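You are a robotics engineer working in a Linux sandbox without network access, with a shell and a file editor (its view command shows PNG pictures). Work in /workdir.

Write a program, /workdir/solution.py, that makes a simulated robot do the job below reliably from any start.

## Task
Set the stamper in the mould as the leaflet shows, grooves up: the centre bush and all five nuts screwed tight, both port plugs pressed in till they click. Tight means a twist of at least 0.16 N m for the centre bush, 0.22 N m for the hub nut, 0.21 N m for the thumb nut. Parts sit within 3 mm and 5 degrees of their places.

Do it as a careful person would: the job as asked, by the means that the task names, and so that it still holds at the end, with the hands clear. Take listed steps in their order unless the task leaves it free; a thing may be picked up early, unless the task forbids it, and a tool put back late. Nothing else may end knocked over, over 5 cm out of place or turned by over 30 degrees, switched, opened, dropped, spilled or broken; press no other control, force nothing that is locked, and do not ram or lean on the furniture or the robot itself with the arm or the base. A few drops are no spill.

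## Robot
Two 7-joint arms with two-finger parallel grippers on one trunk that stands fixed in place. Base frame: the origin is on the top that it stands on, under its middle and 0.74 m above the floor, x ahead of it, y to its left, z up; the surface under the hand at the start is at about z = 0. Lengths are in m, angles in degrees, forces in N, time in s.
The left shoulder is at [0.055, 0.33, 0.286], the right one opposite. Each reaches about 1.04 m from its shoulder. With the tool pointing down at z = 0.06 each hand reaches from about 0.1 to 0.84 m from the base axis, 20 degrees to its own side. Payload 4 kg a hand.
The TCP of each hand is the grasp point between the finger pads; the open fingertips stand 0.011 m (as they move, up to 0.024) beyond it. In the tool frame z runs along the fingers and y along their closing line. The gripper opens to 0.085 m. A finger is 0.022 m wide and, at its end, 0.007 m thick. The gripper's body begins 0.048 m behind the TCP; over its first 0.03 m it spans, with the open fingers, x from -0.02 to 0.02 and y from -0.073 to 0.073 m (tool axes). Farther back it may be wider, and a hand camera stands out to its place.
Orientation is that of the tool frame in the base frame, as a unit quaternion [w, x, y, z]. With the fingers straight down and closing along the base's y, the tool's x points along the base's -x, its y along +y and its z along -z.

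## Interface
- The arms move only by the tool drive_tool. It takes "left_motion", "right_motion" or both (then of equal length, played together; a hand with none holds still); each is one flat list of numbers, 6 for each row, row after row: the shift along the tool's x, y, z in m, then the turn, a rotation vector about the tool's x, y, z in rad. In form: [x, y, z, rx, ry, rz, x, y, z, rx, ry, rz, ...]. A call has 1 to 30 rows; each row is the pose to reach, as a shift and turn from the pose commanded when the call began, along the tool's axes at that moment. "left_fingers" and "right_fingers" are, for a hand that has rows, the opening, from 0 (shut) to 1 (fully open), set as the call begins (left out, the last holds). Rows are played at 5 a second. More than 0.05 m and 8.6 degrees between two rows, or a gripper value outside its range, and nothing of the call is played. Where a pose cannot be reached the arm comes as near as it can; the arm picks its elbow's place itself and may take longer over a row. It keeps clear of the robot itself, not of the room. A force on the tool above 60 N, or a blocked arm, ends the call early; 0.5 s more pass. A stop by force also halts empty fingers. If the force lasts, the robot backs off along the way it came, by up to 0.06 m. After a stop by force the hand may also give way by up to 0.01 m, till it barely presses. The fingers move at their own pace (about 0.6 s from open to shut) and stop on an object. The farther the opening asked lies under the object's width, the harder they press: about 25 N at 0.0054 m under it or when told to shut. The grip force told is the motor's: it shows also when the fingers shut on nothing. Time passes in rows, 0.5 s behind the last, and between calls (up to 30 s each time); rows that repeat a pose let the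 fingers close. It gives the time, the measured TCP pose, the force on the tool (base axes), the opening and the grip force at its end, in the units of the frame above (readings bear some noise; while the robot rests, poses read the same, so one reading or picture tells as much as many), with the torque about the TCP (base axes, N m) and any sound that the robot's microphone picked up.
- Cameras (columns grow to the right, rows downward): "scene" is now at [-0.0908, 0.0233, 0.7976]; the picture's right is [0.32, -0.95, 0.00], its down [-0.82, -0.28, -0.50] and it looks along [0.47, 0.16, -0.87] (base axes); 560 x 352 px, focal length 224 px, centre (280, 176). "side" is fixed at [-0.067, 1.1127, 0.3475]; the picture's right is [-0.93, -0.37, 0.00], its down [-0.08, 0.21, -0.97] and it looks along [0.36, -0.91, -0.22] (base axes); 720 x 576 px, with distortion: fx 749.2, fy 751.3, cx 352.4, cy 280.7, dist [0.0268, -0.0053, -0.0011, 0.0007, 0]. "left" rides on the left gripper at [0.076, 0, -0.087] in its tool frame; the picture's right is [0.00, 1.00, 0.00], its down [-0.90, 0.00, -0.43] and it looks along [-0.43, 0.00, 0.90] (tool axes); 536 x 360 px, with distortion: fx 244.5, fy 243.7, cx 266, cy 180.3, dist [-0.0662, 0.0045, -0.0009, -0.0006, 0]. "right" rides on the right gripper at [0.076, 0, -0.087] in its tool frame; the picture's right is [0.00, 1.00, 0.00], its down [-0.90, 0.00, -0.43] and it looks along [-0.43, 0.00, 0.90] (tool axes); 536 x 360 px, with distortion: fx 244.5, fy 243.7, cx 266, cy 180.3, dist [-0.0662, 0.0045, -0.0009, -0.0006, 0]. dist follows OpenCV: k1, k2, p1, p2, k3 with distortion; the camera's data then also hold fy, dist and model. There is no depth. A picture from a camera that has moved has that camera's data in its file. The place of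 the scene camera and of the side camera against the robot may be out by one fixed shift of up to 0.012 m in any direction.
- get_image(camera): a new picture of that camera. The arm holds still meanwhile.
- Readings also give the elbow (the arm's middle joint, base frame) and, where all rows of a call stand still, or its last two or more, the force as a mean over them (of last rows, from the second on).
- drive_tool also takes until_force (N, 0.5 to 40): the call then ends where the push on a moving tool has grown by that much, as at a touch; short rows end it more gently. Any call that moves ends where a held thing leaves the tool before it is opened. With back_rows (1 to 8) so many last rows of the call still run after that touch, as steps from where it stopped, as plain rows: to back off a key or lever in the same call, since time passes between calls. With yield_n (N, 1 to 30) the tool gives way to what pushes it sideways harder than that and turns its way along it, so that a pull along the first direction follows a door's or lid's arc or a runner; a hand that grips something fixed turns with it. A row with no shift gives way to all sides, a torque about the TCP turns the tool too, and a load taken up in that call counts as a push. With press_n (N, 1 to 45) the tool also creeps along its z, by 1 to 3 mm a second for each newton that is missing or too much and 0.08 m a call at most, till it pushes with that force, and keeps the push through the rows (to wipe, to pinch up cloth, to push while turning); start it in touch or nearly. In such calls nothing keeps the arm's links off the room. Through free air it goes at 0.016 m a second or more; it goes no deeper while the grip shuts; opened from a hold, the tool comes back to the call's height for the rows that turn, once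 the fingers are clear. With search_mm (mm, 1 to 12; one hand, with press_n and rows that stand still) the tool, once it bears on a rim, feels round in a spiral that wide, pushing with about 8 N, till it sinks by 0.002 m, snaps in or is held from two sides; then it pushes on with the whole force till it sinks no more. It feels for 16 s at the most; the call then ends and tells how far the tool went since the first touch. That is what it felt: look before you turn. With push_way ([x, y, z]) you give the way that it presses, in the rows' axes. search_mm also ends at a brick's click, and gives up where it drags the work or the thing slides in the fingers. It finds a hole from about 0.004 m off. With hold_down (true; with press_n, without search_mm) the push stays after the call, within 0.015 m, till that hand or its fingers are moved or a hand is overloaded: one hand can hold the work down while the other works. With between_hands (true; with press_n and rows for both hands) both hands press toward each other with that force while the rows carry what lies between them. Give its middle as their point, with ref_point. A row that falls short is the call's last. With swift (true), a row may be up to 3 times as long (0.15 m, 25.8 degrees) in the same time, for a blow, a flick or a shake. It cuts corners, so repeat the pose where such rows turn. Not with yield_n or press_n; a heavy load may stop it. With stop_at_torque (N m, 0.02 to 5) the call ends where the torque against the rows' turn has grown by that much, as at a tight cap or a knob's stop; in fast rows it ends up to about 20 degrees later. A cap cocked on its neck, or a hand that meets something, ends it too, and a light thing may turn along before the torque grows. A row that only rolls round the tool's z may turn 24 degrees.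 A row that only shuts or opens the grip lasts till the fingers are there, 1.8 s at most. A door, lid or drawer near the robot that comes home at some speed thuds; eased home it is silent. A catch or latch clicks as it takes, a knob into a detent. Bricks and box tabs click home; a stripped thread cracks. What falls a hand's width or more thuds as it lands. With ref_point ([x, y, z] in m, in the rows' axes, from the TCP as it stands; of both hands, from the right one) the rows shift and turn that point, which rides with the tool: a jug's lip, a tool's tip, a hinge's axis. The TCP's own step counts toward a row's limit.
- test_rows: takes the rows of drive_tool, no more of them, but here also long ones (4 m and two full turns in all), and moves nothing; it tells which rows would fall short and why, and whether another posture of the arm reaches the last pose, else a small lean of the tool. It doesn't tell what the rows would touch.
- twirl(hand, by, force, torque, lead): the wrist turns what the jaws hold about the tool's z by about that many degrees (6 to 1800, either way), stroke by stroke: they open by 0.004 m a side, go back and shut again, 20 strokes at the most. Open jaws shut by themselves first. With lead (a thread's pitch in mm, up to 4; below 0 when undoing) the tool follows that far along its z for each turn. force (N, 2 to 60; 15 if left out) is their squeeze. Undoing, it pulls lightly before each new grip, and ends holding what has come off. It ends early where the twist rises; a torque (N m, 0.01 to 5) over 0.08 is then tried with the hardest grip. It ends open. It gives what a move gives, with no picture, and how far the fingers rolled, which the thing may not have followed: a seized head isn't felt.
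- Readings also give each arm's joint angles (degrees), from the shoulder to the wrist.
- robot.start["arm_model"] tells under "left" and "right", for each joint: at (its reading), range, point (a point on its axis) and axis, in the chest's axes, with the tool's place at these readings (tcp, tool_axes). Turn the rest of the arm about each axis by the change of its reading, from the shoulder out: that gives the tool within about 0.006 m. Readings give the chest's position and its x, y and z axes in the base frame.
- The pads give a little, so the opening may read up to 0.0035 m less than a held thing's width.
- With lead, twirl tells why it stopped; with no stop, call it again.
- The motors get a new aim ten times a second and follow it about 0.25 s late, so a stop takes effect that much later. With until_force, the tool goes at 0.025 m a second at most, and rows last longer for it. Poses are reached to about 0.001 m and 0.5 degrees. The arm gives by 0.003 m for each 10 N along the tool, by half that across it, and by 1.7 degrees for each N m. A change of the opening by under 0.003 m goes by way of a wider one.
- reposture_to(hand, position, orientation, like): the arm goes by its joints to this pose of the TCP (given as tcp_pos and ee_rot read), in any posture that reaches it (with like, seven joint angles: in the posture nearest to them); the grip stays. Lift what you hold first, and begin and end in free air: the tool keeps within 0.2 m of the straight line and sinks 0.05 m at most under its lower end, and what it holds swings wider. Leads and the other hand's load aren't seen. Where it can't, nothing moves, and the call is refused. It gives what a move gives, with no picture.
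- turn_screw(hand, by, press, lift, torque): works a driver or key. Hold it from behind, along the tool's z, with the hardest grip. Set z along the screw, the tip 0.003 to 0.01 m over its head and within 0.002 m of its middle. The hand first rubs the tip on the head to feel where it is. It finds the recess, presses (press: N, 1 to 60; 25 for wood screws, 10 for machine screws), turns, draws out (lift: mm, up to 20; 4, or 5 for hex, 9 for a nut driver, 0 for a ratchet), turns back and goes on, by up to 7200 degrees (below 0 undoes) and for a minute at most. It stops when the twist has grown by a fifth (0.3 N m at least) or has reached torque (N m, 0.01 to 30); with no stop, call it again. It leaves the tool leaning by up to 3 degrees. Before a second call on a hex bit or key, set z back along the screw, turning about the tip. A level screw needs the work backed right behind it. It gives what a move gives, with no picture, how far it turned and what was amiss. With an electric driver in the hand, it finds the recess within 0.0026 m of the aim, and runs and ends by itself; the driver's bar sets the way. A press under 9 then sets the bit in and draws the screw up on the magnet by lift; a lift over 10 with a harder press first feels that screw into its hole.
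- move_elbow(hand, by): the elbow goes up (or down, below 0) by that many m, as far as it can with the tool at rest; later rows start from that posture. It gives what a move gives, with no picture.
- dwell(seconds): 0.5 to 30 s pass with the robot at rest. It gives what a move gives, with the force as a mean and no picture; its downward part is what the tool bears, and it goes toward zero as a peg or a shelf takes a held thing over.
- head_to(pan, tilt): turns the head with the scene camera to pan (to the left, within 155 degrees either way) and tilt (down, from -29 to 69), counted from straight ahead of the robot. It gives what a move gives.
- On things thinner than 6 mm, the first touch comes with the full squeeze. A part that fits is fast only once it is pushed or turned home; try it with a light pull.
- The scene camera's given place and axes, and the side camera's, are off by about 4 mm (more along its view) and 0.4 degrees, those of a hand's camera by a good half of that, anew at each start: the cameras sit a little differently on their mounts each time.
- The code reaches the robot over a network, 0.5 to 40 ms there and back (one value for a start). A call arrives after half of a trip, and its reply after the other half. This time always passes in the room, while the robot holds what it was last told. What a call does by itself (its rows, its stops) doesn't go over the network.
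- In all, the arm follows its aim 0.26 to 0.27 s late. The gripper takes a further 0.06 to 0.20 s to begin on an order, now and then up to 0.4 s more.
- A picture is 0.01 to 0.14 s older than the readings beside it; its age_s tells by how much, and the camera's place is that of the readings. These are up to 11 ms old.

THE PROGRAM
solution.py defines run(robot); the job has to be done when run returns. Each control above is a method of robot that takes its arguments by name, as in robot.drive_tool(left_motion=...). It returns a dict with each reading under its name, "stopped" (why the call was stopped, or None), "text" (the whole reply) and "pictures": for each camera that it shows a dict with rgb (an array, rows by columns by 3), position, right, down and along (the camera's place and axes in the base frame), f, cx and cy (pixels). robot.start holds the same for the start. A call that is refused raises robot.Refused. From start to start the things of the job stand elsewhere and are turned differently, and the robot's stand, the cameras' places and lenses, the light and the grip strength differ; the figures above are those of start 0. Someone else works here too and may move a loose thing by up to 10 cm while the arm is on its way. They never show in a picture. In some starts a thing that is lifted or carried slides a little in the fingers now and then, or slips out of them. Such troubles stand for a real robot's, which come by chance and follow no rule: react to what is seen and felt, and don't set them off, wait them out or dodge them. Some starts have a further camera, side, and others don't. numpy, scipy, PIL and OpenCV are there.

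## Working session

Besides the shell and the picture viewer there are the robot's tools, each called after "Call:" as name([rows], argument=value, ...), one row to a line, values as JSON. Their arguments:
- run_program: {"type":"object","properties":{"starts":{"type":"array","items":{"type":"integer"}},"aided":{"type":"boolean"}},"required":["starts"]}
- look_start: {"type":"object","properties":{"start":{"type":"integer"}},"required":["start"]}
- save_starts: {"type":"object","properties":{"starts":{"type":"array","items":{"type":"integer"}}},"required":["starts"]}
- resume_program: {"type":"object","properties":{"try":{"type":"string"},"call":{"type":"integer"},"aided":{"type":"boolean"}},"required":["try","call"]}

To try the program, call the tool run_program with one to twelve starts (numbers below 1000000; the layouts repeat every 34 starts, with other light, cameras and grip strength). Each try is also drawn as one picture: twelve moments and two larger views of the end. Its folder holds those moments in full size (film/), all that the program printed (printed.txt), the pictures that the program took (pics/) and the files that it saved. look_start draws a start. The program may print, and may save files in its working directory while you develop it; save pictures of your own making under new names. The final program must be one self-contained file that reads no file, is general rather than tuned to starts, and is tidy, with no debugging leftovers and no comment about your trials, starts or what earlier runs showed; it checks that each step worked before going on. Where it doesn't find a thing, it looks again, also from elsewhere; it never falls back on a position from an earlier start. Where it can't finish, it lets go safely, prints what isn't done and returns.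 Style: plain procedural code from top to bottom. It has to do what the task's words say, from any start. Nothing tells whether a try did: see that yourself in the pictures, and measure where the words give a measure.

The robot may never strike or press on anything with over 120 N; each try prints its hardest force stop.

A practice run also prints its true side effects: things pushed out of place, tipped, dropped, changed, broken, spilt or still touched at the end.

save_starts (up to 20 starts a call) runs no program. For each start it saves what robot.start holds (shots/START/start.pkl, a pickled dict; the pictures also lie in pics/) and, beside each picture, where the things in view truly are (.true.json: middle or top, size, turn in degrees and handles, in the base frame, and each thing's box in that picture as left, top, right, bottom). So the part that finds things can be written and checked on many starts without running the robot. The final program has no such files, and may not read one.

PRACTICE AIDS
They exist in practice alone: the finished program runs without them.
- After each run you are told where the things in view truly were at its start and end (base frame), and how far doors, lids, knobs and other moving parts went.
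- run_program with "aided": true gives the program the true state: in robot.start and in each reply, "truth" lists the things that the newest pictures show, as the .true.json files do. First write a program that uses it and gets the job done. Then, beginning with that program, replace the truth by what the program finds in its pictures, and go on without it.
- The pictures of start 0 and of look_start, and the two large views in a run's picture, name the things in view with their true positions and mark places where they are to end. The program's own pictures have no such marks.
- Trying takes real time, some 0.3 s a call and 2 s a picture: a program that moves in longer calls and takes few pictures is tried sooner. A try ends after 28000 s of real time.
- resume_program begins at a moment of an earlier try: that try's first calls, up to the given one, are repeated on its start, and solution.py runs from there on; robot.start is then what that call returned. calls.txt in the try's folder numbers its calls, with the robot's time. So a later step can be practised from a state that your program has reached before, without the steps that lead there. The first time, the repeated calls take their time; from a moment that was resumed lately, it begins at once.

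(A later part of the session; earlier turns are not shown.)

```bash
cd /workdir; cat src/2_motion.py
```

```text
# ---------------------------------------------------------------------------------------------
# What the arms can reach, and what is in their way
# ---------------------------------------------------------------------------------------------

MAP_CELL, MAP_CORNER, MAP_SHAPE = 0.002, np.array([-0.2, -1.1]), (1100, 600)


def relief(margins, *without, keep_out=True):
    """Height maps of the bench with all things known but those given, one for each margin around them.

    For moving they also hold the zones to keep out of; for seeing, the robot's own feet.
    """
    bodies = [placed(thing['pose'], piece) for thing in state['things']
              if thing['pose'] is not None and id(thing) not in map(id, without) for piece in pieces(thing['kind'])]
    if keep_out and state['mould']['pose'] is not None:
        # Behind the mat is a wall; beside it stand other benches.
        around = [block((360, 900), (-1500, 1500), (0, 2000))]
        around += [block((-400, 600), (side * 680, side * 1500), (0, 190)) for side in (1, -1)]
        bodies += [placed(state['mould']['pose'], piece) for piece in around]
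    if not keep_out:
        bodies += [drum(*state[hand]['shoulder'][:2] / MM, 48, 0, 300) for hand in HANDS] + [drum(0, 0, 55, 0, 110)]
    heights = np.zeros(MAP_SHAPE, np.float32)
    for body in sorted(bodies, key=lambda points: points[:, 2].max()):
        corners = np.round((body[:, :2] - MAP_CORNER) / MAP_CELL).astype(np.int32)
        cv2.fillConvexPoly(heights, cv2.convexHull(corners), float(body[:, 2].max()))
    return [widened(heights, margin) for margin in margins]


def widened(heights, margin):
    return cv2.dilate(heights, cv2.getStructuringElement(cv2.MORPH_ELLIPSE, (2 * round(margin / MAP_CELL) + 1,) * 2))


def height_at(heights, points):
    cells = np.round((points[..., :2] - MAP_CORNER) / MAP_CELL).astype(int)
    return heights[cells[..., 1].clip(0, MAP_SHAPE[0] - 1), cells[..., 0].clip(0, MAP_SHAPE[1] - 1)]


def headroom(heights, poses, points):
    """For each pose, how far the lowest of the points that ride with it stays over the relief."""
    points = placed(poses, points)
    return (points[..., 2] - height_at(heights, points)).min(-1)


def to_polar(hand, poses):
    """Poses as the wrist's distance and bearing from the shoulder, height, twist, lean and roll."""
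    wrist = poses[..., :3, 3] - WRIST_TO_TCP * poses[..., :3, 2] - state[hand]['shoulder']
    bearing = angle_of(wrist[..., 1], wrist[..., 0])
    azimuth = angle_of(poses[..., 0, 1], -poses[..., 1, 1])
    return np.stack([length(wrist[..., :2]), bearing, poses[..., 2, 3], wrap(azimuth - bearing),
                     angle_of(poses[..., 2, 0], -poses[..., 2, 2]),
                     -np.degrees(np.arcsin(poses[..., 2, 1]))], -1)


def from_polar(hand, polar):
    distance, bearing, z, twist, lean, roll = np.moveaxis(np.asarray(polar, float), -1, 0)
    poses = attitude(bearing + twist, lean, roll)
    wrist = state[hand]['shoulder'][:2] + np.stack([distance * cos(bearing), distance * sin(bearing)], -1)
    poses[..., :2, 3] = wrist + WRIST_TO_TCP * poses[..., :2, 2]
    poses[..., 2, 3] = z
    return poses


def posture(hand, poses):
    """With the elbow up: how many degrees the joints keep from their ends, and the elbow's place."""
    along, across = poses[:, :3, 2], poses[:, :3, 0]
    wrist = poses[:, :3, 3] - WRIST_TO_TCP * along - state[hand]['shoulder']
    out, up = unit(wrist * [1, 1, 0]), np.array([0, 0, 1.0])
    fold = (length(wrist) ** 2 - UPPER_ARM ** 2 - FOREARM ** 2) / (2 * UPPER_ARM * FOREARM)
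    j4 = np.degrees(np.arccos(fold.clip(-1, 1)))
    j2 = (angle_of(length(wrist[:, :2]), wrist[:, 2])
          - angle_of(FOREARM * sin(j4), UPPER_ARM + FOREARM * cos(j4)))
    forearm = sin(j2 + j4)[:, None] * out + cos(j2 + j4)[:, None] * up
    sideways = np.cross(up, out)
    j5 = angle_of(dot(along, sideways), dot(along, np.cross(sideways, forearm)))
    j6 = np.degrees(np.arccos(dot(along, forearm).clip(-1, 1)))
    j7 = angle_of(dot(across, np.cross(along, forearm)), dot(across, forearm))
    _, bearing, _, twist, _, _ = to_polar(hand, poses).T
    slack = np.min([100 + SIDE[hand] * bearing, 144.7 - j4, j4 - 10, 100 - abs(j5), 113 - j6, j6 - 12,
                    160 - abs(j7), 170 - abs(twist)], 0)
    return slack, state[hand]['shoulder'] + UPPER_ARM * (sin(j2)[:, None] * out + cos(j2)[:, None] * up)


def distance_to_rod(points, start, end):
    way = np.subtract(end, start)
    share = (dot(points - start, way) / dot(way, way)).clip(0, 1)
    return length(points - start - share[..., None] * way)


def body_clearance(hand, poses, points, elbows):
    """For each pose, how far the points that ride with the tool keep from the robot itself."""
    points = placed(poses, points)
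    rods = [(state[h]['shoulder'] * [1, 1, 0], state[h]['shoulder'], 0.05) for h in HANDS]
    rods += [(state[hand]['shoulder'], elbows[:, None], 0.05),
             ((0, 0, 0), (0, 0, 0.05), 0.055), ((0, 0, 0.09), (0.07, 0, 0.09), 0.03),
             ((0, 0, 0.1), (-0.1, 0, 0.8), 0.03)]
    return np.min([distance_to_rod(points, a, b).min(-1) - radius for a, b, radius in rods], 0)


def strain(hand, poses, gaps, maps):
    """How awkward each pose of the tool is: infinite where it cannot or must not be taken."""
    slack, elbows = posture(hand, poses)
    points = np.vstack([piece for gap in gaps for piece in hand_pieces(gap)])
    cost = np.where((slack > 0) & (tilt_of(poses) > 85), np.interp(slack, [0, 3, 15], [8, 1, 0]), np.inf)
    cost += ((180 - tilt_of(poses)) / 45) ** 4 + (to_polar(hand, poses)[:, 3] / 140) ** 4
    for heights, price in zip(maps, (np.inf, 3, 1)):
        able = np.isfinite(cost)
        cost[able] += np.where(headroom(heights, poses[able], points) > 0.0005, 0, price)
    able = np.isfinite(cost)
    clearance = body_clearance(hand, poses[able], points[::3], elbows[able])
    cost[able] += np.where(clearance > 0.003, 6 * np.maximum(0, 1 - clearance / 0.06) ** 2, np.inf)
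    return cost


def effort(hand, poses, start=None):
    """A small cost for the way from the start (or from where the hand is) to each pose."""
    change = abs(to_polar(hand, poses) - to_polar(hand, state[hand]['pose'] if start is None else start))
    return change[..., 1] / 100 + change[..., 3] / 200


def row_marks(path):
    """How many full rows it takes to each pose of a path."""
    rows = np.maximum(length(np.diff(path[:, :3, 3], axis=0)) / 0.044, angle_between(path[:-1], path[1:]) / 8)
    return np.r_[0, np.cumsum(rows + 1e-6)]


def in_rows(path, pace):
    """Rows along a path of poses at that share of full speed, easing in and out."""
    marks = row_marks(path) / pace
    shares = np.r_[0.5, np.ones(max(0, int(np.ceil(marks[-1] - 1.15)))), 0.5, 0.15]
    at = np.interp(np.cumsum(shares) / shares.sum() * marks[-1], marks, np.arange(len(path)))
    before = np.minimum(at.astype(int), len(path) - 2)
    return np.array([between(path[i], path[i + 1], t - i) for i, t in zip(before, at)])


def between(start, end, share):
    spin = Rotation.from_matrix(start[:3, :3].T @ end[:3, :3]).as_rotvec()
    pose = start @ nudge(np.r_[0, 0, 0, share * spin])
    pose[:3, 3] += share * (end[:3, 3] - start[:3, 3])
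    return pose


def riders(gap, load):
    """Points of the hand and of what it holds, in the tool frame."""
    points = np.vstack(hand_pieces(gap))[::2]
    if load is None:
        return points
    body = np.vstack(pieces(load['kind']))
    body[:, 2] -= 0.2 * length(body[:, :2])  # a wide part may tip in the fingers
    return np.vstack([points, placed(load['in hand'], body)])


def routes(hand, start, goal, gap, load, choosy=True):
    """Rows of the ways from start to goal that swing about the shoulder and pass over everything, shortest first.

    If choosy, only those that keep within the arm's reach and well clear of the robot itself.
    """
    points = riders(gap, load)
    heights, = relief([0.014], load)
    first, last = to_polar(hand, start), to_polar(hand, goal)
    share = np.linspace(0, 1, 61)[:, None]
    bulge = np.minimum(1, 4 * np.minimum(share, 1 - share))[:, 0]
    found = []
    for distance in (None, 0.3, 0.42, 0.55):
        polar = first + (last - first) * share
        if distance:
            polar[:, 3:] = (first + (last - first) * (2 * share - 0.5).clip(0, 1))[:, 3:]
            polar[:, 0] += bulge * (distance - polar[:, 0])
        path = from_polar(hand, polar)
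        needed, marks = path[:, 2, 3] + 0.015 - headroom(heights, path, points), row_marks(path)
        needed = np.where(abs(marks - marks[:, None]) < 0.8, needed, 0).max(1).clip(path[:, 2, 3])
        path[:, 2, 3] = np.minimum(np.maximum.accumulate(needed), np.maximum.accumulate(needed[::-1])[::-1])
        path = np.concatenate([[start], path, [goal]])
        slack, elbows = posture(hand, path)
        clearance = body_clearance(hand, path, points, elbows)
        easy = slack.min() >= min(-3, slack[0] - 1) and clearance.min() >= min(0.03, *clearance[[0, -1]] - 0.004)
        if easy or not choosy:
            found.append(in_rows(path, 0.4 if load and load['kind'] in WIDE else 1))
    return sorted(found, key=len)


# ---------------------------------------------------------------------------------------------
# Moving
# ---------------------------------------------------------------------------------------------

def reading(hand, name):
    return np.array(state['readings'][f'{hand}_{name}'], float)[()]


def position_of(hand):
    return reading(hand, 'tcp_pos') - state[hand]['bias']


def as_rows(hand, poses):
    """The rows that take a hand through the poses, from the pose commanded now."""
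    steps = inverse(state[hand]['pose']) @ np.asarray(poses)
    return np.c_[steps[:, :3, 3], Rotation.from_matrix(steps[:, :3, :3]).as_rotvec()]


def motion(hand, rows):
    return {f'{hand}_motion': rows.round(6).ravel().tolist()}


def camera_pose(picture):
    pose = shift(*picture['position'])
    pose[:3, :3] = np.column_stack([picture['right'], picture['down'], picture['along']])
    return pose


def tool_pose(picture):
    """The tool's pose, from the place of its camera."""
    pose = camera_pose(picture) @ inverse(CAMERA_MOUNT)
    pose[:3, :3] = Rotation.from_matrix(pose[:3, :3]).as_matrix()
    return pose


def take_over_pose(hand, doubt):
    """Takes the measured pose as the commanded one, which it is to within the doubt."""
    state[hand]['pose'] = tool_pose(state['robot'].get_image(camera=hand)['pictures'][hand])
    state[hand]['variance'] = doubt ** 2


def drive(hand, poses, gap=None, **options):
    """Plays the poses as rows. Gives why the call ended early, or None."""
    arm, poses = state[hand], np.asarray(poses)
    if gap is not None:
        arm['gap'] = gap
        options[f'{hand}_fingers'] = float(gap / FULL_GAP)
    for part in np.array_split(poses, -(-len(poses) // 30)):
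        track = np.concatenate([[arm['pose']], part])
        reply = state['readings'] = state['robot'].drive_tool(**motion(hand, as_rows(hand, part)), **options)
        state['clicks'] += any(word in str(reply.get('heard')) for word in ('snap', 'click'))
        stop = reply['stopped'] or ('out of reach' if 'out of reach' in reply['text'] else None)
        arm['pose'] = part[-1].copy()
        if stop and "row's line" in stop:
            arm['pose'][2, 3] = position_of(hand)[2] - 0.0003 * reading(hand, 'wrist_force')[2]
        elif stop or 'press_n' in options:
            take_over_pose(hand, 0.0003 if stop else 0.002)
            arm['pose'][2, 3] -= 0 if stop else 0.00035 * reading(hand, 'wrist_force')[2]
        else:
            # The tool rests scattered about the commanded pose, the more so the faster it came.
            steps = length(np.diff(track[:, :3, 3], axis=0))
            arm['variance'] += (0.0015 * steps.sum()) ** 2
            if steps.sum() > 0.003 and length(reading(hand, 'wrist_force')) < 5:
                scatter = 0.0005 if steps[-3:].max() < 0.0035 else 0.0013
                gain = arm['variance'] / (arm['variance'] + scatter ** 2)
                arm['pose'][:3, 3] += gain * (position_of(hand) - arm['pose'][:3, 3])
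                arm['variance'] *= 1 - gain
        if stop:
            return stop
    return None


def glide(hand, goal, step=0.02, **options):
    """Goes straight to the goal in even rows."""
    start = state[hand]['pose']
    count = int(max(length(goal[:3, 3] - start[:3, 3]) / step, angle_between(start, goal) / 6)) + 1
    return drive(hand, [between(start, goal, (i + 1) / count) for i in range(count)], **options)


def above(pose, by):
    return shift(z=by) @ pose


def downward(hand):
    return (-state[hand]['pose'][2, :3]).tolist()


def rise(hand, by, **options):
    return glide(hand, above(state[hand]['pose'], by), 0.012, **options)


def lower(hand, goal, step=0.012, **options):
    """Comes down on the goal from right above it, the last few millimetres slowly."""
    way = max(0, state[hand]['pose'][2, 3] - goal[2, 3])
    heights = np.r_[np.arange(0, min(way, 0.006), min(step, 0.002)), np.arange(0.006, way, step), way]
    return drive(hand, above(goal, heights[::-1]), **options)


def set_fingers(hand, gap):
    """Opens or shuts the fingers, and gives the opening that they come to."""
    drive(hand, [state[hand]['pose']], gap)
    return float(reading(hand, 'finger_gap'))


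def holds(hand):
    part = state[hand]['load']
    return part is not None and abs(reading(hand, 'finger_gap') - part['gaps'][0]) < 0.004


def playable(hand, *legs):
    """Whether the robot says that it can take the hand along these legs from where it is."""
    rows = as_rows(hand, [pose for leg in legs for pose in leg[::-max(3, -(-len(leg) // 12))][::-1]])
    # The test takes turns at face value: they have to run on past half a turn, and end before a full one.
    for i in range(1, len(rows)):
        onward = rows[i, 3:] - 2 * np.pi * unit(rows[i, 3:])
        if length(onward - rows[i - 1, 3:]) < length(rows[i, 3:] - rows[i - 1, 3:]):
            rows[i, 3:] = onward
    rows = rows[np.maximum.accumulate(length(rows[:, 3:])) < 5.2]
    try:
        reply = state['robot'].test_rows(**motion(hand, rows))
    except state['robot'].Refused:
        return False
    return f'{hand} hand would fall short' not in reply


def straighten(hand):
    """Brings the elbow, which wanders off to one side as the hand swings and turns, back over the arm."""
    arm = state[hand]
    _, elbows = posture(hand, arm['pose'][None])
    if abs(reading(hand, 'joint angles')[2]) < 40 and length(elbows[0] - reading(hand, 'elbow')) < 0.15:
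        return
    room = headroom(relief([0.04], arm['load'])[0], arm['pose'], riders(FULL_GAP, arm['load']))
    if room < 0.05:
        rise(hand, min(0.05 - room, 0.12))
    _, bearing, _, twist, _, _ = -SIDE[hand] * to_polar(hand, arm['pose'])
    try:
        state['readings'] = state['robot'].reposture_to(
            hand=hand, position=(arm['pose'][:3, 3] + arm['bias']).tolist(), like=[bearing, 25, 0, 90, 0, 65, twist],
            orientation=np.roll(Rotation.from_matrix(arm['pose'][:3, :3]).as_quat(), 1).tolist())
        take_over_pose(hand, 0.001)
    except state['robot'].Refused:
        pass


def travel(hand, goal, gap=None, then=()):
    """Takes the hand through the air to the goal, if it can go on from there along the legs in `then`."""
    arm = state[hand]
    straighten(hand)
    for rows in routes(hand, arm['pose'], goal, max(gap or 0, reading(hand, 'finger_gap')), arm['load']):
        if not state[OTHER[hand]]['parked']:
            park(OTHER[hand])
        if playable(hand, rows, *then):
            arm['parked'] = False
            return drive(hand, rows, gap) is None
        if then and playable(hand, rows):
            break
    return False


def unwind(hand):
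    """Rolls the wrist back toward the middle of its range."""
    roll = -SIDE[hand] * reading(hand, 'joint angles')[6]
    if abs(roll) > 80:
        drive(hand, state[hand]['pose'] @ turn('z', np.sign(roll) * np.arange(20, abs(roll) - 40, 20)))


def park(hand):
    """Swings an arm out to its own side, clear of the bench and of the other arm."""
    arm = state[hand]
    goal = from_polar(hand, [0.42, 100 * SIDE[hand], 0.25, 0, 0, 0])
    for attempt in range(5):
        straighten(hand)
        for rows in routes(hand, arm['pose'], goal, reading(hand, 'finger_gap'), arm['load'], choosy=not attempt):
            if playable(hand, rows):
                arm['parked'] = drive(hand, rows) is None
                break
        if arm['parked']:
            return
        rise(hand, 0.04)
        unwind(hand)
        polar = to_polar(hand, arm['pose'])
        polar[:2] += np.clip([0.42, 0] - polar[:2], [-0.03, -15], [0.03, 15])
        glide(hand, from_polar(hand, polar), until_force=10)
    raise RuntimeError(f'the {hand} arm cannot be moved out of the way')


def go_to_best(hands, poses, cost, gaps, maps, over):
    """Takes one of the hands so far over the handiest of the poses. Gives that hand and pose, or None twice.

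    An empty hand opens to the widest of the gaps on its way.
    """
    costs = cost + np.array([strain(hand, poses, gaps, maps) + effort(hand, poses) + 2 * state[hand]['parked']
                             for hand in hands])
    for _ in range(12):
        which, best = np.unravel_index(np.argmin(costs), costs.shape)
        hand, pose = hands[which], poses[best]
        if np.isinf(costs[which, best]) or state[hand]['load'] and not holds(hand):
            break
        if travel(hand, above(pose, over), None if state[hand]['load'] else max(gaps), then=[[pose]]):
            return hand, pose
        costs[which] += 3 * (angle_between(poses, pose) < 35)
        costs[which, best] = np.inf
    return None, None
```

```bash
cd /workdir; cat src/4_finding.py src/6_job.py; cat dev/build.sh
```

```text
# ---------------------------------------------------------------------------------------------
# Looking for things
# ---------------------------------------------------------------------------------------------

def look_at(point, distance, slant, hands=HANDS, unlike=()):
    """A view of the point from about that distance and slant, from another side than those in `unlike`."""
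    azimuth, lean, stretch = grid(np.arange(0, 360, 15), np.arange(-25, 26, 10), (1, 1.25))
    sight = np.array([-sin(min(23, slant)), 0, cos(min(23, slant))])
    back = CAMERA_MOUNT[:3, 3] + distance * stretch[:, None] * sight
    poses = shift(*point) @ attitude(azimuth, lean) @ shift(*-back.T)
    sights = rotated(poses, sight)
    cost = abs(np.degrees(np.arccos(-sights[:, 2].clip(-1, 1))) - slant) / 8 + 8 * (stretch - 1)
    for view in unlike:
        cost += 8 * ramp(sights @ unit(point - view['pose'][:3, 3]), cos(1.7 * slant), 1)
    sight_lines = point - sights[:, None] * np.arange(0.012, distance, 0.004)[:, None]
    cost += 4 * blocked(scenery(), sight_lines).any(1)
    hand, _ = go_to_best(hands, above(poses, -0.01), cost, [FULL_GAP], relief([0.02]), 0.01)
    return [snap(hand)] if hand else []


def spots_near(centre, radius, step):
    """A grid of points on the mat round a centre."""
    spots = np.column_stack(grid(*[np.arange(-radius, radius + step / 2, step)] * 2, 0)) + centre * [1, 1, 0]
    x, y, _ = placed(inverse(state['mould']['pose']), spots).T
    return spots[(length(spots[:, :2] - centre[:2]) <= radius) & (abs(y) < 0.62) & (x > -0.4) & (x < 0.34)]


def scan(spots, distance, views):
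    """Adds views till each of the spots, taken in their order, has shown in two."""
    scene = scenery()
    spots = np.c_[spots[:, :2], height_at(scene[0], spots) + 0.012]
    count, counted = 2 * (spots[:, 2] > 0.11), 0
    while True:
        count += sum(shows(view, scene, spots, 12) for view in views[counted:])
        counted, wanted = len(views), spots[count < 2]
        if not len(wanted):
            return
        point = wanted[length(wanted - wanted[0]) < 0.6 * distance].mean(0)
        got = look_at(point, distance, 14, unlike=views)
        views += got
        count[length(spots - wanted[0]) < (0.03 if got else 0.1)] += 1


def sight_mould():
    """The mould's rough pose from the head's camera, or None."""
    stations = shift(*grid(np.arange(0.2, 0.6, 0.012), np.arange(-0.55, 0.55, 0.012)))
    for pan in (None, 0, 25, -25):
        if pan is not None:
            state['readings'] = state['robot'].head_to(pan=pan, tilt=60)
        picture = state['robot'].get_image(camera='scene')['pictures']['scene']
        view = make_view(picture, camera_pose(picture))
        for pose, score in sweep_large([view], state['mould'], stations, np.arange(-24, 25, 6), (8, 8, 0, 0, 0, 3)):
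            if score > 0.55:
                return pose
    return None


def calibrate_hand(hand):
    """Views the mould from several sides, which fixes its pose and that of the hand's camera."""
    mould, views = state['mould'], []
    for x, y in ((0, 0.055), (0, -0.055), (-0.03, 0), (0.04, 0), (0, 0.03 * SIDE[hand])):
        views += look_at(placed(mould['pose'], [x, y, 0.04])[0], 0.23, 27, [hand], views)
        if len(views) >= 3:
            model = model_of(mould)
            x, y, yaw = grid(*[np.arange(-0.036, 0.037, 0.003)] * 2, np.arange(-4, 5, 2))
            poses = shift(x, y) @ mould['pose'] @ turn('z', yaw)
            rough = poses[np.argmax(colour_score(views, model, poses, mould['pose']))]
            righted = [dict(view) for view in views]
            error, pose, fit = calibrate(righted, model, rough)
            if fit > 0.7:
                state[hand]['camera error'] = error
                return pose, righted
    return None, []


def find_mould():
    """Finds the mould, and sets both hands' cameras right by it. Gives the views taken."""
    mould = state['mould']
    mould['pose'] = sight_mould()
    if mould['pose'] is None:
        raise RuntimeError('the mould is not to be seen')
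    # Till the leaflet has been seen, the hands keep off all the room behind the mould.
    state['leaflet'] = add_thing('leaflet', mould['pose'] @ shift(x=0.16))
    (left, left_views), (right, right_views) = [calibrate_hand(hand) for hand in HANDS]
    if left is None or right is None:
        raise RuntimeError('the hands\' cameras do not make out the mould')
    mould['pose'] = between(left, right, 0.5)
    return left_views + right_views


def add_thing(kind, pose=None, **more):
    """Notes a thing. sure: its pose needs no closer look. tray: the one in whose slot it still stands."""
    thing = {'kind': kind, 'pose': pose, 'sure': False, 'done': False, 'tray': None, 'missed at': [], 'not at': []}
    state['things'].append(thing | more)
    return state['things'][-1]


def find_leaflet(views):
    stations = state['mould']['pose'] @ shift(x=np.arange(0.15, 0.28, 0.003))
    for pose, score in sweep_large(views, state['leaflet'], stations, np.arange(-10, 11), (3, 0, 0, 0, 0, 1))[:1]:
        if score > FAIR_MATCH:
            state['leaflet']['pose'] = pose


def stock_score(views, parts, tray):
    """How well the colours bear out that these parts stand in their slots of a tray at that pose."""
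    near = showing(views, scenery(), placed(tray, circle(0, 0, TRAY_TOP, 90)[:, :3]))[:5] or views
    return np.mean([colour_score(near, model_of(part), tray @ part['slot'], tray @ part['slot']) for part in parts])


def find_trays(views):
    """Finds the trays, or finds them anew. What stands in a tray's slots is where the tray is."""
    for tray in [thing for thing in state['things'] if thing['kind'] in TRAY_SLOTS]:
        parts = [part for part in state['things'] if part['tray'] is tray]
        row = [part for part in parts if part['kind'] not in RODS]
        centre, radius = (state['mould']['pose'], 0.7) if tray['pose'] is None else (tray['pose'], 0.12)
        spots, scene = spots_near(centre[:3, 3], radius, 0.01), scenery(tray, *parts)
        spots = spots[coloured(views, scene, spots + [0, 0, TRAY_TOP * MM], 'pale')]
        found = sweep_large(views, tray, shift(*spots.T), np.arange(0, 360, 6), (5, 5, 0, 0, 0, 3))
        found = [(pose @ turn('z', yaw), score) for pose, score in found for yaw in (0, 180) if score > 0.7]
        found = [(pose, score * (stock_score(views, row, pose) if row else 1)) for pose, score in found
                 if tray['pose'] is None or angle_between(pose, tray['pose']) < 90]
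        for pose, score in best_first(found)[:1]:
            corners = placed(pose, block((-130, 130), (-52, 52), TRAY_TOP))
            if score > 0.25 and all(showing(views, scene, corner[None]) for corner in corners):
                tray['pose'] = pose
                for part in parts:
                    part['pose'] = pose @ part['slot']


def sweep_part(views, part, centre, radius):
    if part['kind'] in WIDE:
        return sweep_wide(views, part, spots_near(centre, radius, 0.012))
    return sweep_small(views, part, spots_near(centre, radius, 0.003))


def survey(views):
    """Looks the whole mat over, and notes where everything is."""
    centre = state['mould']['pose'][:3, 3]
    spots = placed(state['mould']['pose'], block(np.arange(-260, 161, 60), np.arange(-560, 561, 70), 0))
    scan(spots[np.argsort(spots[:, 1])], 0.32, views)
    find_leaflet(views)
    for kind, slots in TRAY_SLOTS.items():
        tray = add_thing(kind)
        for part, x, y, z in slots:
            add_thing(part, tray=tray, slot=shift(x * MM, y * MM, z * MM), sure=True)
    find_trays(views)
    trays = [thing['pose'] for thing in state['things'] if thing['kind'] in TRAY_SLOTS and thing['pose'] is not None]
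    for kind in ('ring', 'stamper', 'bush', 'hub nut', 'red plug', 'blue plug'):
        part = add_thing(kind, sure=False)
        areas = [(tray[:3, 3], 0.14) for tray in trays] if 'thread' in PARTS[kind] else [(centre, 0.7)]
        for pose, score in best_first(sum([sweep_part(views, part, *area) for area in areas], []))[:1]:
            if score > GOOD_MATCH:
                part.update(pose=pose, sure=score > 0.8 and tilt_of(pose) < 3 and 'plug' not in kind)
                if kind in WIDE:
                    add_thing(f'{kind} stand', shift(*pose[:2, 3]) @ turn('z', (yaw_of(pose) + 45) % 90 - 45))


def examine(part, guess):
    """Looks from close by and from three sides at what may be the part. Notes its pose if it is."""
    kind, views = part['kind'], []
    point, part['pose'] = middle_of(dict(part, pose=guess)), None
    for _ in range(3):
        views += look_at(point, 0.16 + radius_of(kind), 27, unlike=views)
    if len(views) < 2:
        return False
    for pose, score in best_first([match_resting(views, model_of(part), guess)] + sweep_part(views, part, point, 0.04)):
        if score > GOOD_MATCH and vacant(part, middle_of(dict(part, pose=pose))):
            part.update(pose=pose, sure=True)
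            return True
    return False


def seek(part):
    """Makes sure where a part is: where it was thought to be, else near there, else anywhere on the mat."""
    if part['pose'] is not None:
        part['last seen'] = part['pose'][:3, 3]
        if examine(part, part['pose']):
            return True
    centre, views, tried = part.get('last seen', state['mould']['pose'][:3, 3]), [], []
    for radius, least in ((0.13, GOOD_MATCH), (0.28, GOOD_MATCH), (1.3, GOOD_MATCH), (1.3, FAIR_MATCH)):
        spots = spots_near(centre, radius, 0.03)
        scan(spots[np.argsort(length(spots - centre))], 0.24 if radius < 0.2 else 0.3, views)
        find_trays(views)
        in_tray, part['pose'] = [] if part['pose'] is None else [part['pose']], None
        for guess in [pose for pose, score in sweep_part(views, part, centre, radius) if score > least] + in_tray:
            point = middle_of(dict(part, pose=guess))
            if all(length(point - other) > 0.03 for other in tried):
                tried.append(point)
                if examine(part, guess):
                    return True
                # It may have been on the move, so that these views are out of date.
                views = [view for view in views if not shows(view, scenery(), point[None])]
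    return False


# ---------------------------------------------------------------------------------------------
# The job
# ---------------------------------------------------------------------------------------------

def wake_up(robot):
    state.clear()
    state.update(robot=robot, readings=robot.start, things=[], clicks=0)
    state['mould'] = add_thing('mould')
    for hand in HANDS:
        shoulder = np.array(robot.start['arm_model'][hand]['point'][0]) * [1, 1, 0] + robot.start['chest position']
        state[hand] = {'shoulder': shoulder, 'camera error': np.eye(4), 'gap': FULL_GAP, 'load': None, 'parked': False}
        take_over_pose(hand, 0.001)
        state[hand]['bias'] = reading(hand, 'tcp_pos') - state[hand]['pose'][:3, 3]
    for hand in sorted(HANDS, key=lambda hand: -SIDE[hand] * state[hand]['pose'][1, 3]):
        park(hand)


def is_at(part, seat, play):
    """Whether the part is known to stand in the seat, or up to `play` higher."""
    if not part['sure']:
        return False
    off = inverse(seat) @ part['pose']
    x, y, z = middle_of(dict(part, pose=off)) - [0, 0, height_of(part['kind']) / 2]
    turned = part['kind'] == 'ring' and abs((yaw_of(off) + 45) % 90 - 45) > 2
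    lean = 1.5 if part['kind'] in WIDE else 8
    return np.hypot(x, y) < 0.003 and -0.003 < z < play + 0.0025 and tilt_of(off) < lean and not turned


def glance(hand, part, seat):
    """Sees from where the hand is whether the part stands about in the seat."""
    pose, score = match([snap(hand)], model_of(part), seat, (1, 1, 3, 1.5, 1.5, 0.5))
    part.update(pose=pose, sure=score > GOOD_MATCH)


def install(part, place):
    """Does one step of the leaflet, from wherever the part is and wherever it may get to."""
    kind = part['kind']
    rim, rest, home = state['mould']['pose'] @ shift(*np.multiply(place, MM), np.multiply(PARTS[kind]['levels'], MM))
    play, clicks = rest[2, 3] - home[2, 3], state['clicks']
    for _ in range(16):
        if not (part['sure'] and part['pose'] is not None or seek(part)):
            raise RuntimeError(f'the {kind} is nowhere within sight and reach')
        if not is_at(part, home, play):
            hand = move(part, like_poses(kind, rest), rim[2, 3] - rest[2, 3])
            if hand is None:
                continue
            if kind != 'pin':
                glance(hand, part, rest)
                part['sure'] = is_at(part, home, play)
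                if not part['sure']:
                    continue
        part.update(pose=rest, sure=False)
        if 'thread' in PARTS[kind] and not (screw_tight(part, home) and press_home(part, home, 4)):
            continue
        if kind == 'pin' and not press_home(part, home, 4):
            continue
        if 'plug' in kind and not (press_home(part, home, 25) and state['clicks'] > clicks):
            continue
        part.update(pose=home, done=True)
        return
    raise RuntimeError(f'the {kind} does not go home')


def next_part(kind):
    """One of the parts of that kind that are not yet in the mould."""
    return next(part for part in state['things'] if part['kind'] == kind and not part['done'])


def withdraw(hand):
    """Sets down whatever the hand still holds, and takes the arm clear of the bench."""
    if holds(hand):
        set_down(hand)
    if state[hand]['load']:
        let_go(hand)
    if not state[hand]['parked']:
        park(hand)


def run(robot):
    to_do = list(STEPS)
    try:
        wake_up(robot)
        survey(find_mould())
        while to_do:
            kind, place = to_do[0]
            install(next_part(kind), place)
            to_do.pop(0)
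    except (RuntimeError, robot.Refused) as trouble:
        print(f'Stopped: {trouble}.')
    for hand in HANDS:
        try:
            withdraw(hand)
        except (RuntimeError, robot.Refused) as trouble:
            print(f'The {hand} hand stays where it is: {trouble}.')
    print('Not done: ' + ', '.join(kind for kind, _ in to_do) + '.' if to_do else 'The stamper is set.')
cd /workdir; cat src/[0-9]_*.py > dev/sol.py; cat dev/sol.py "$@" > solution.py
```

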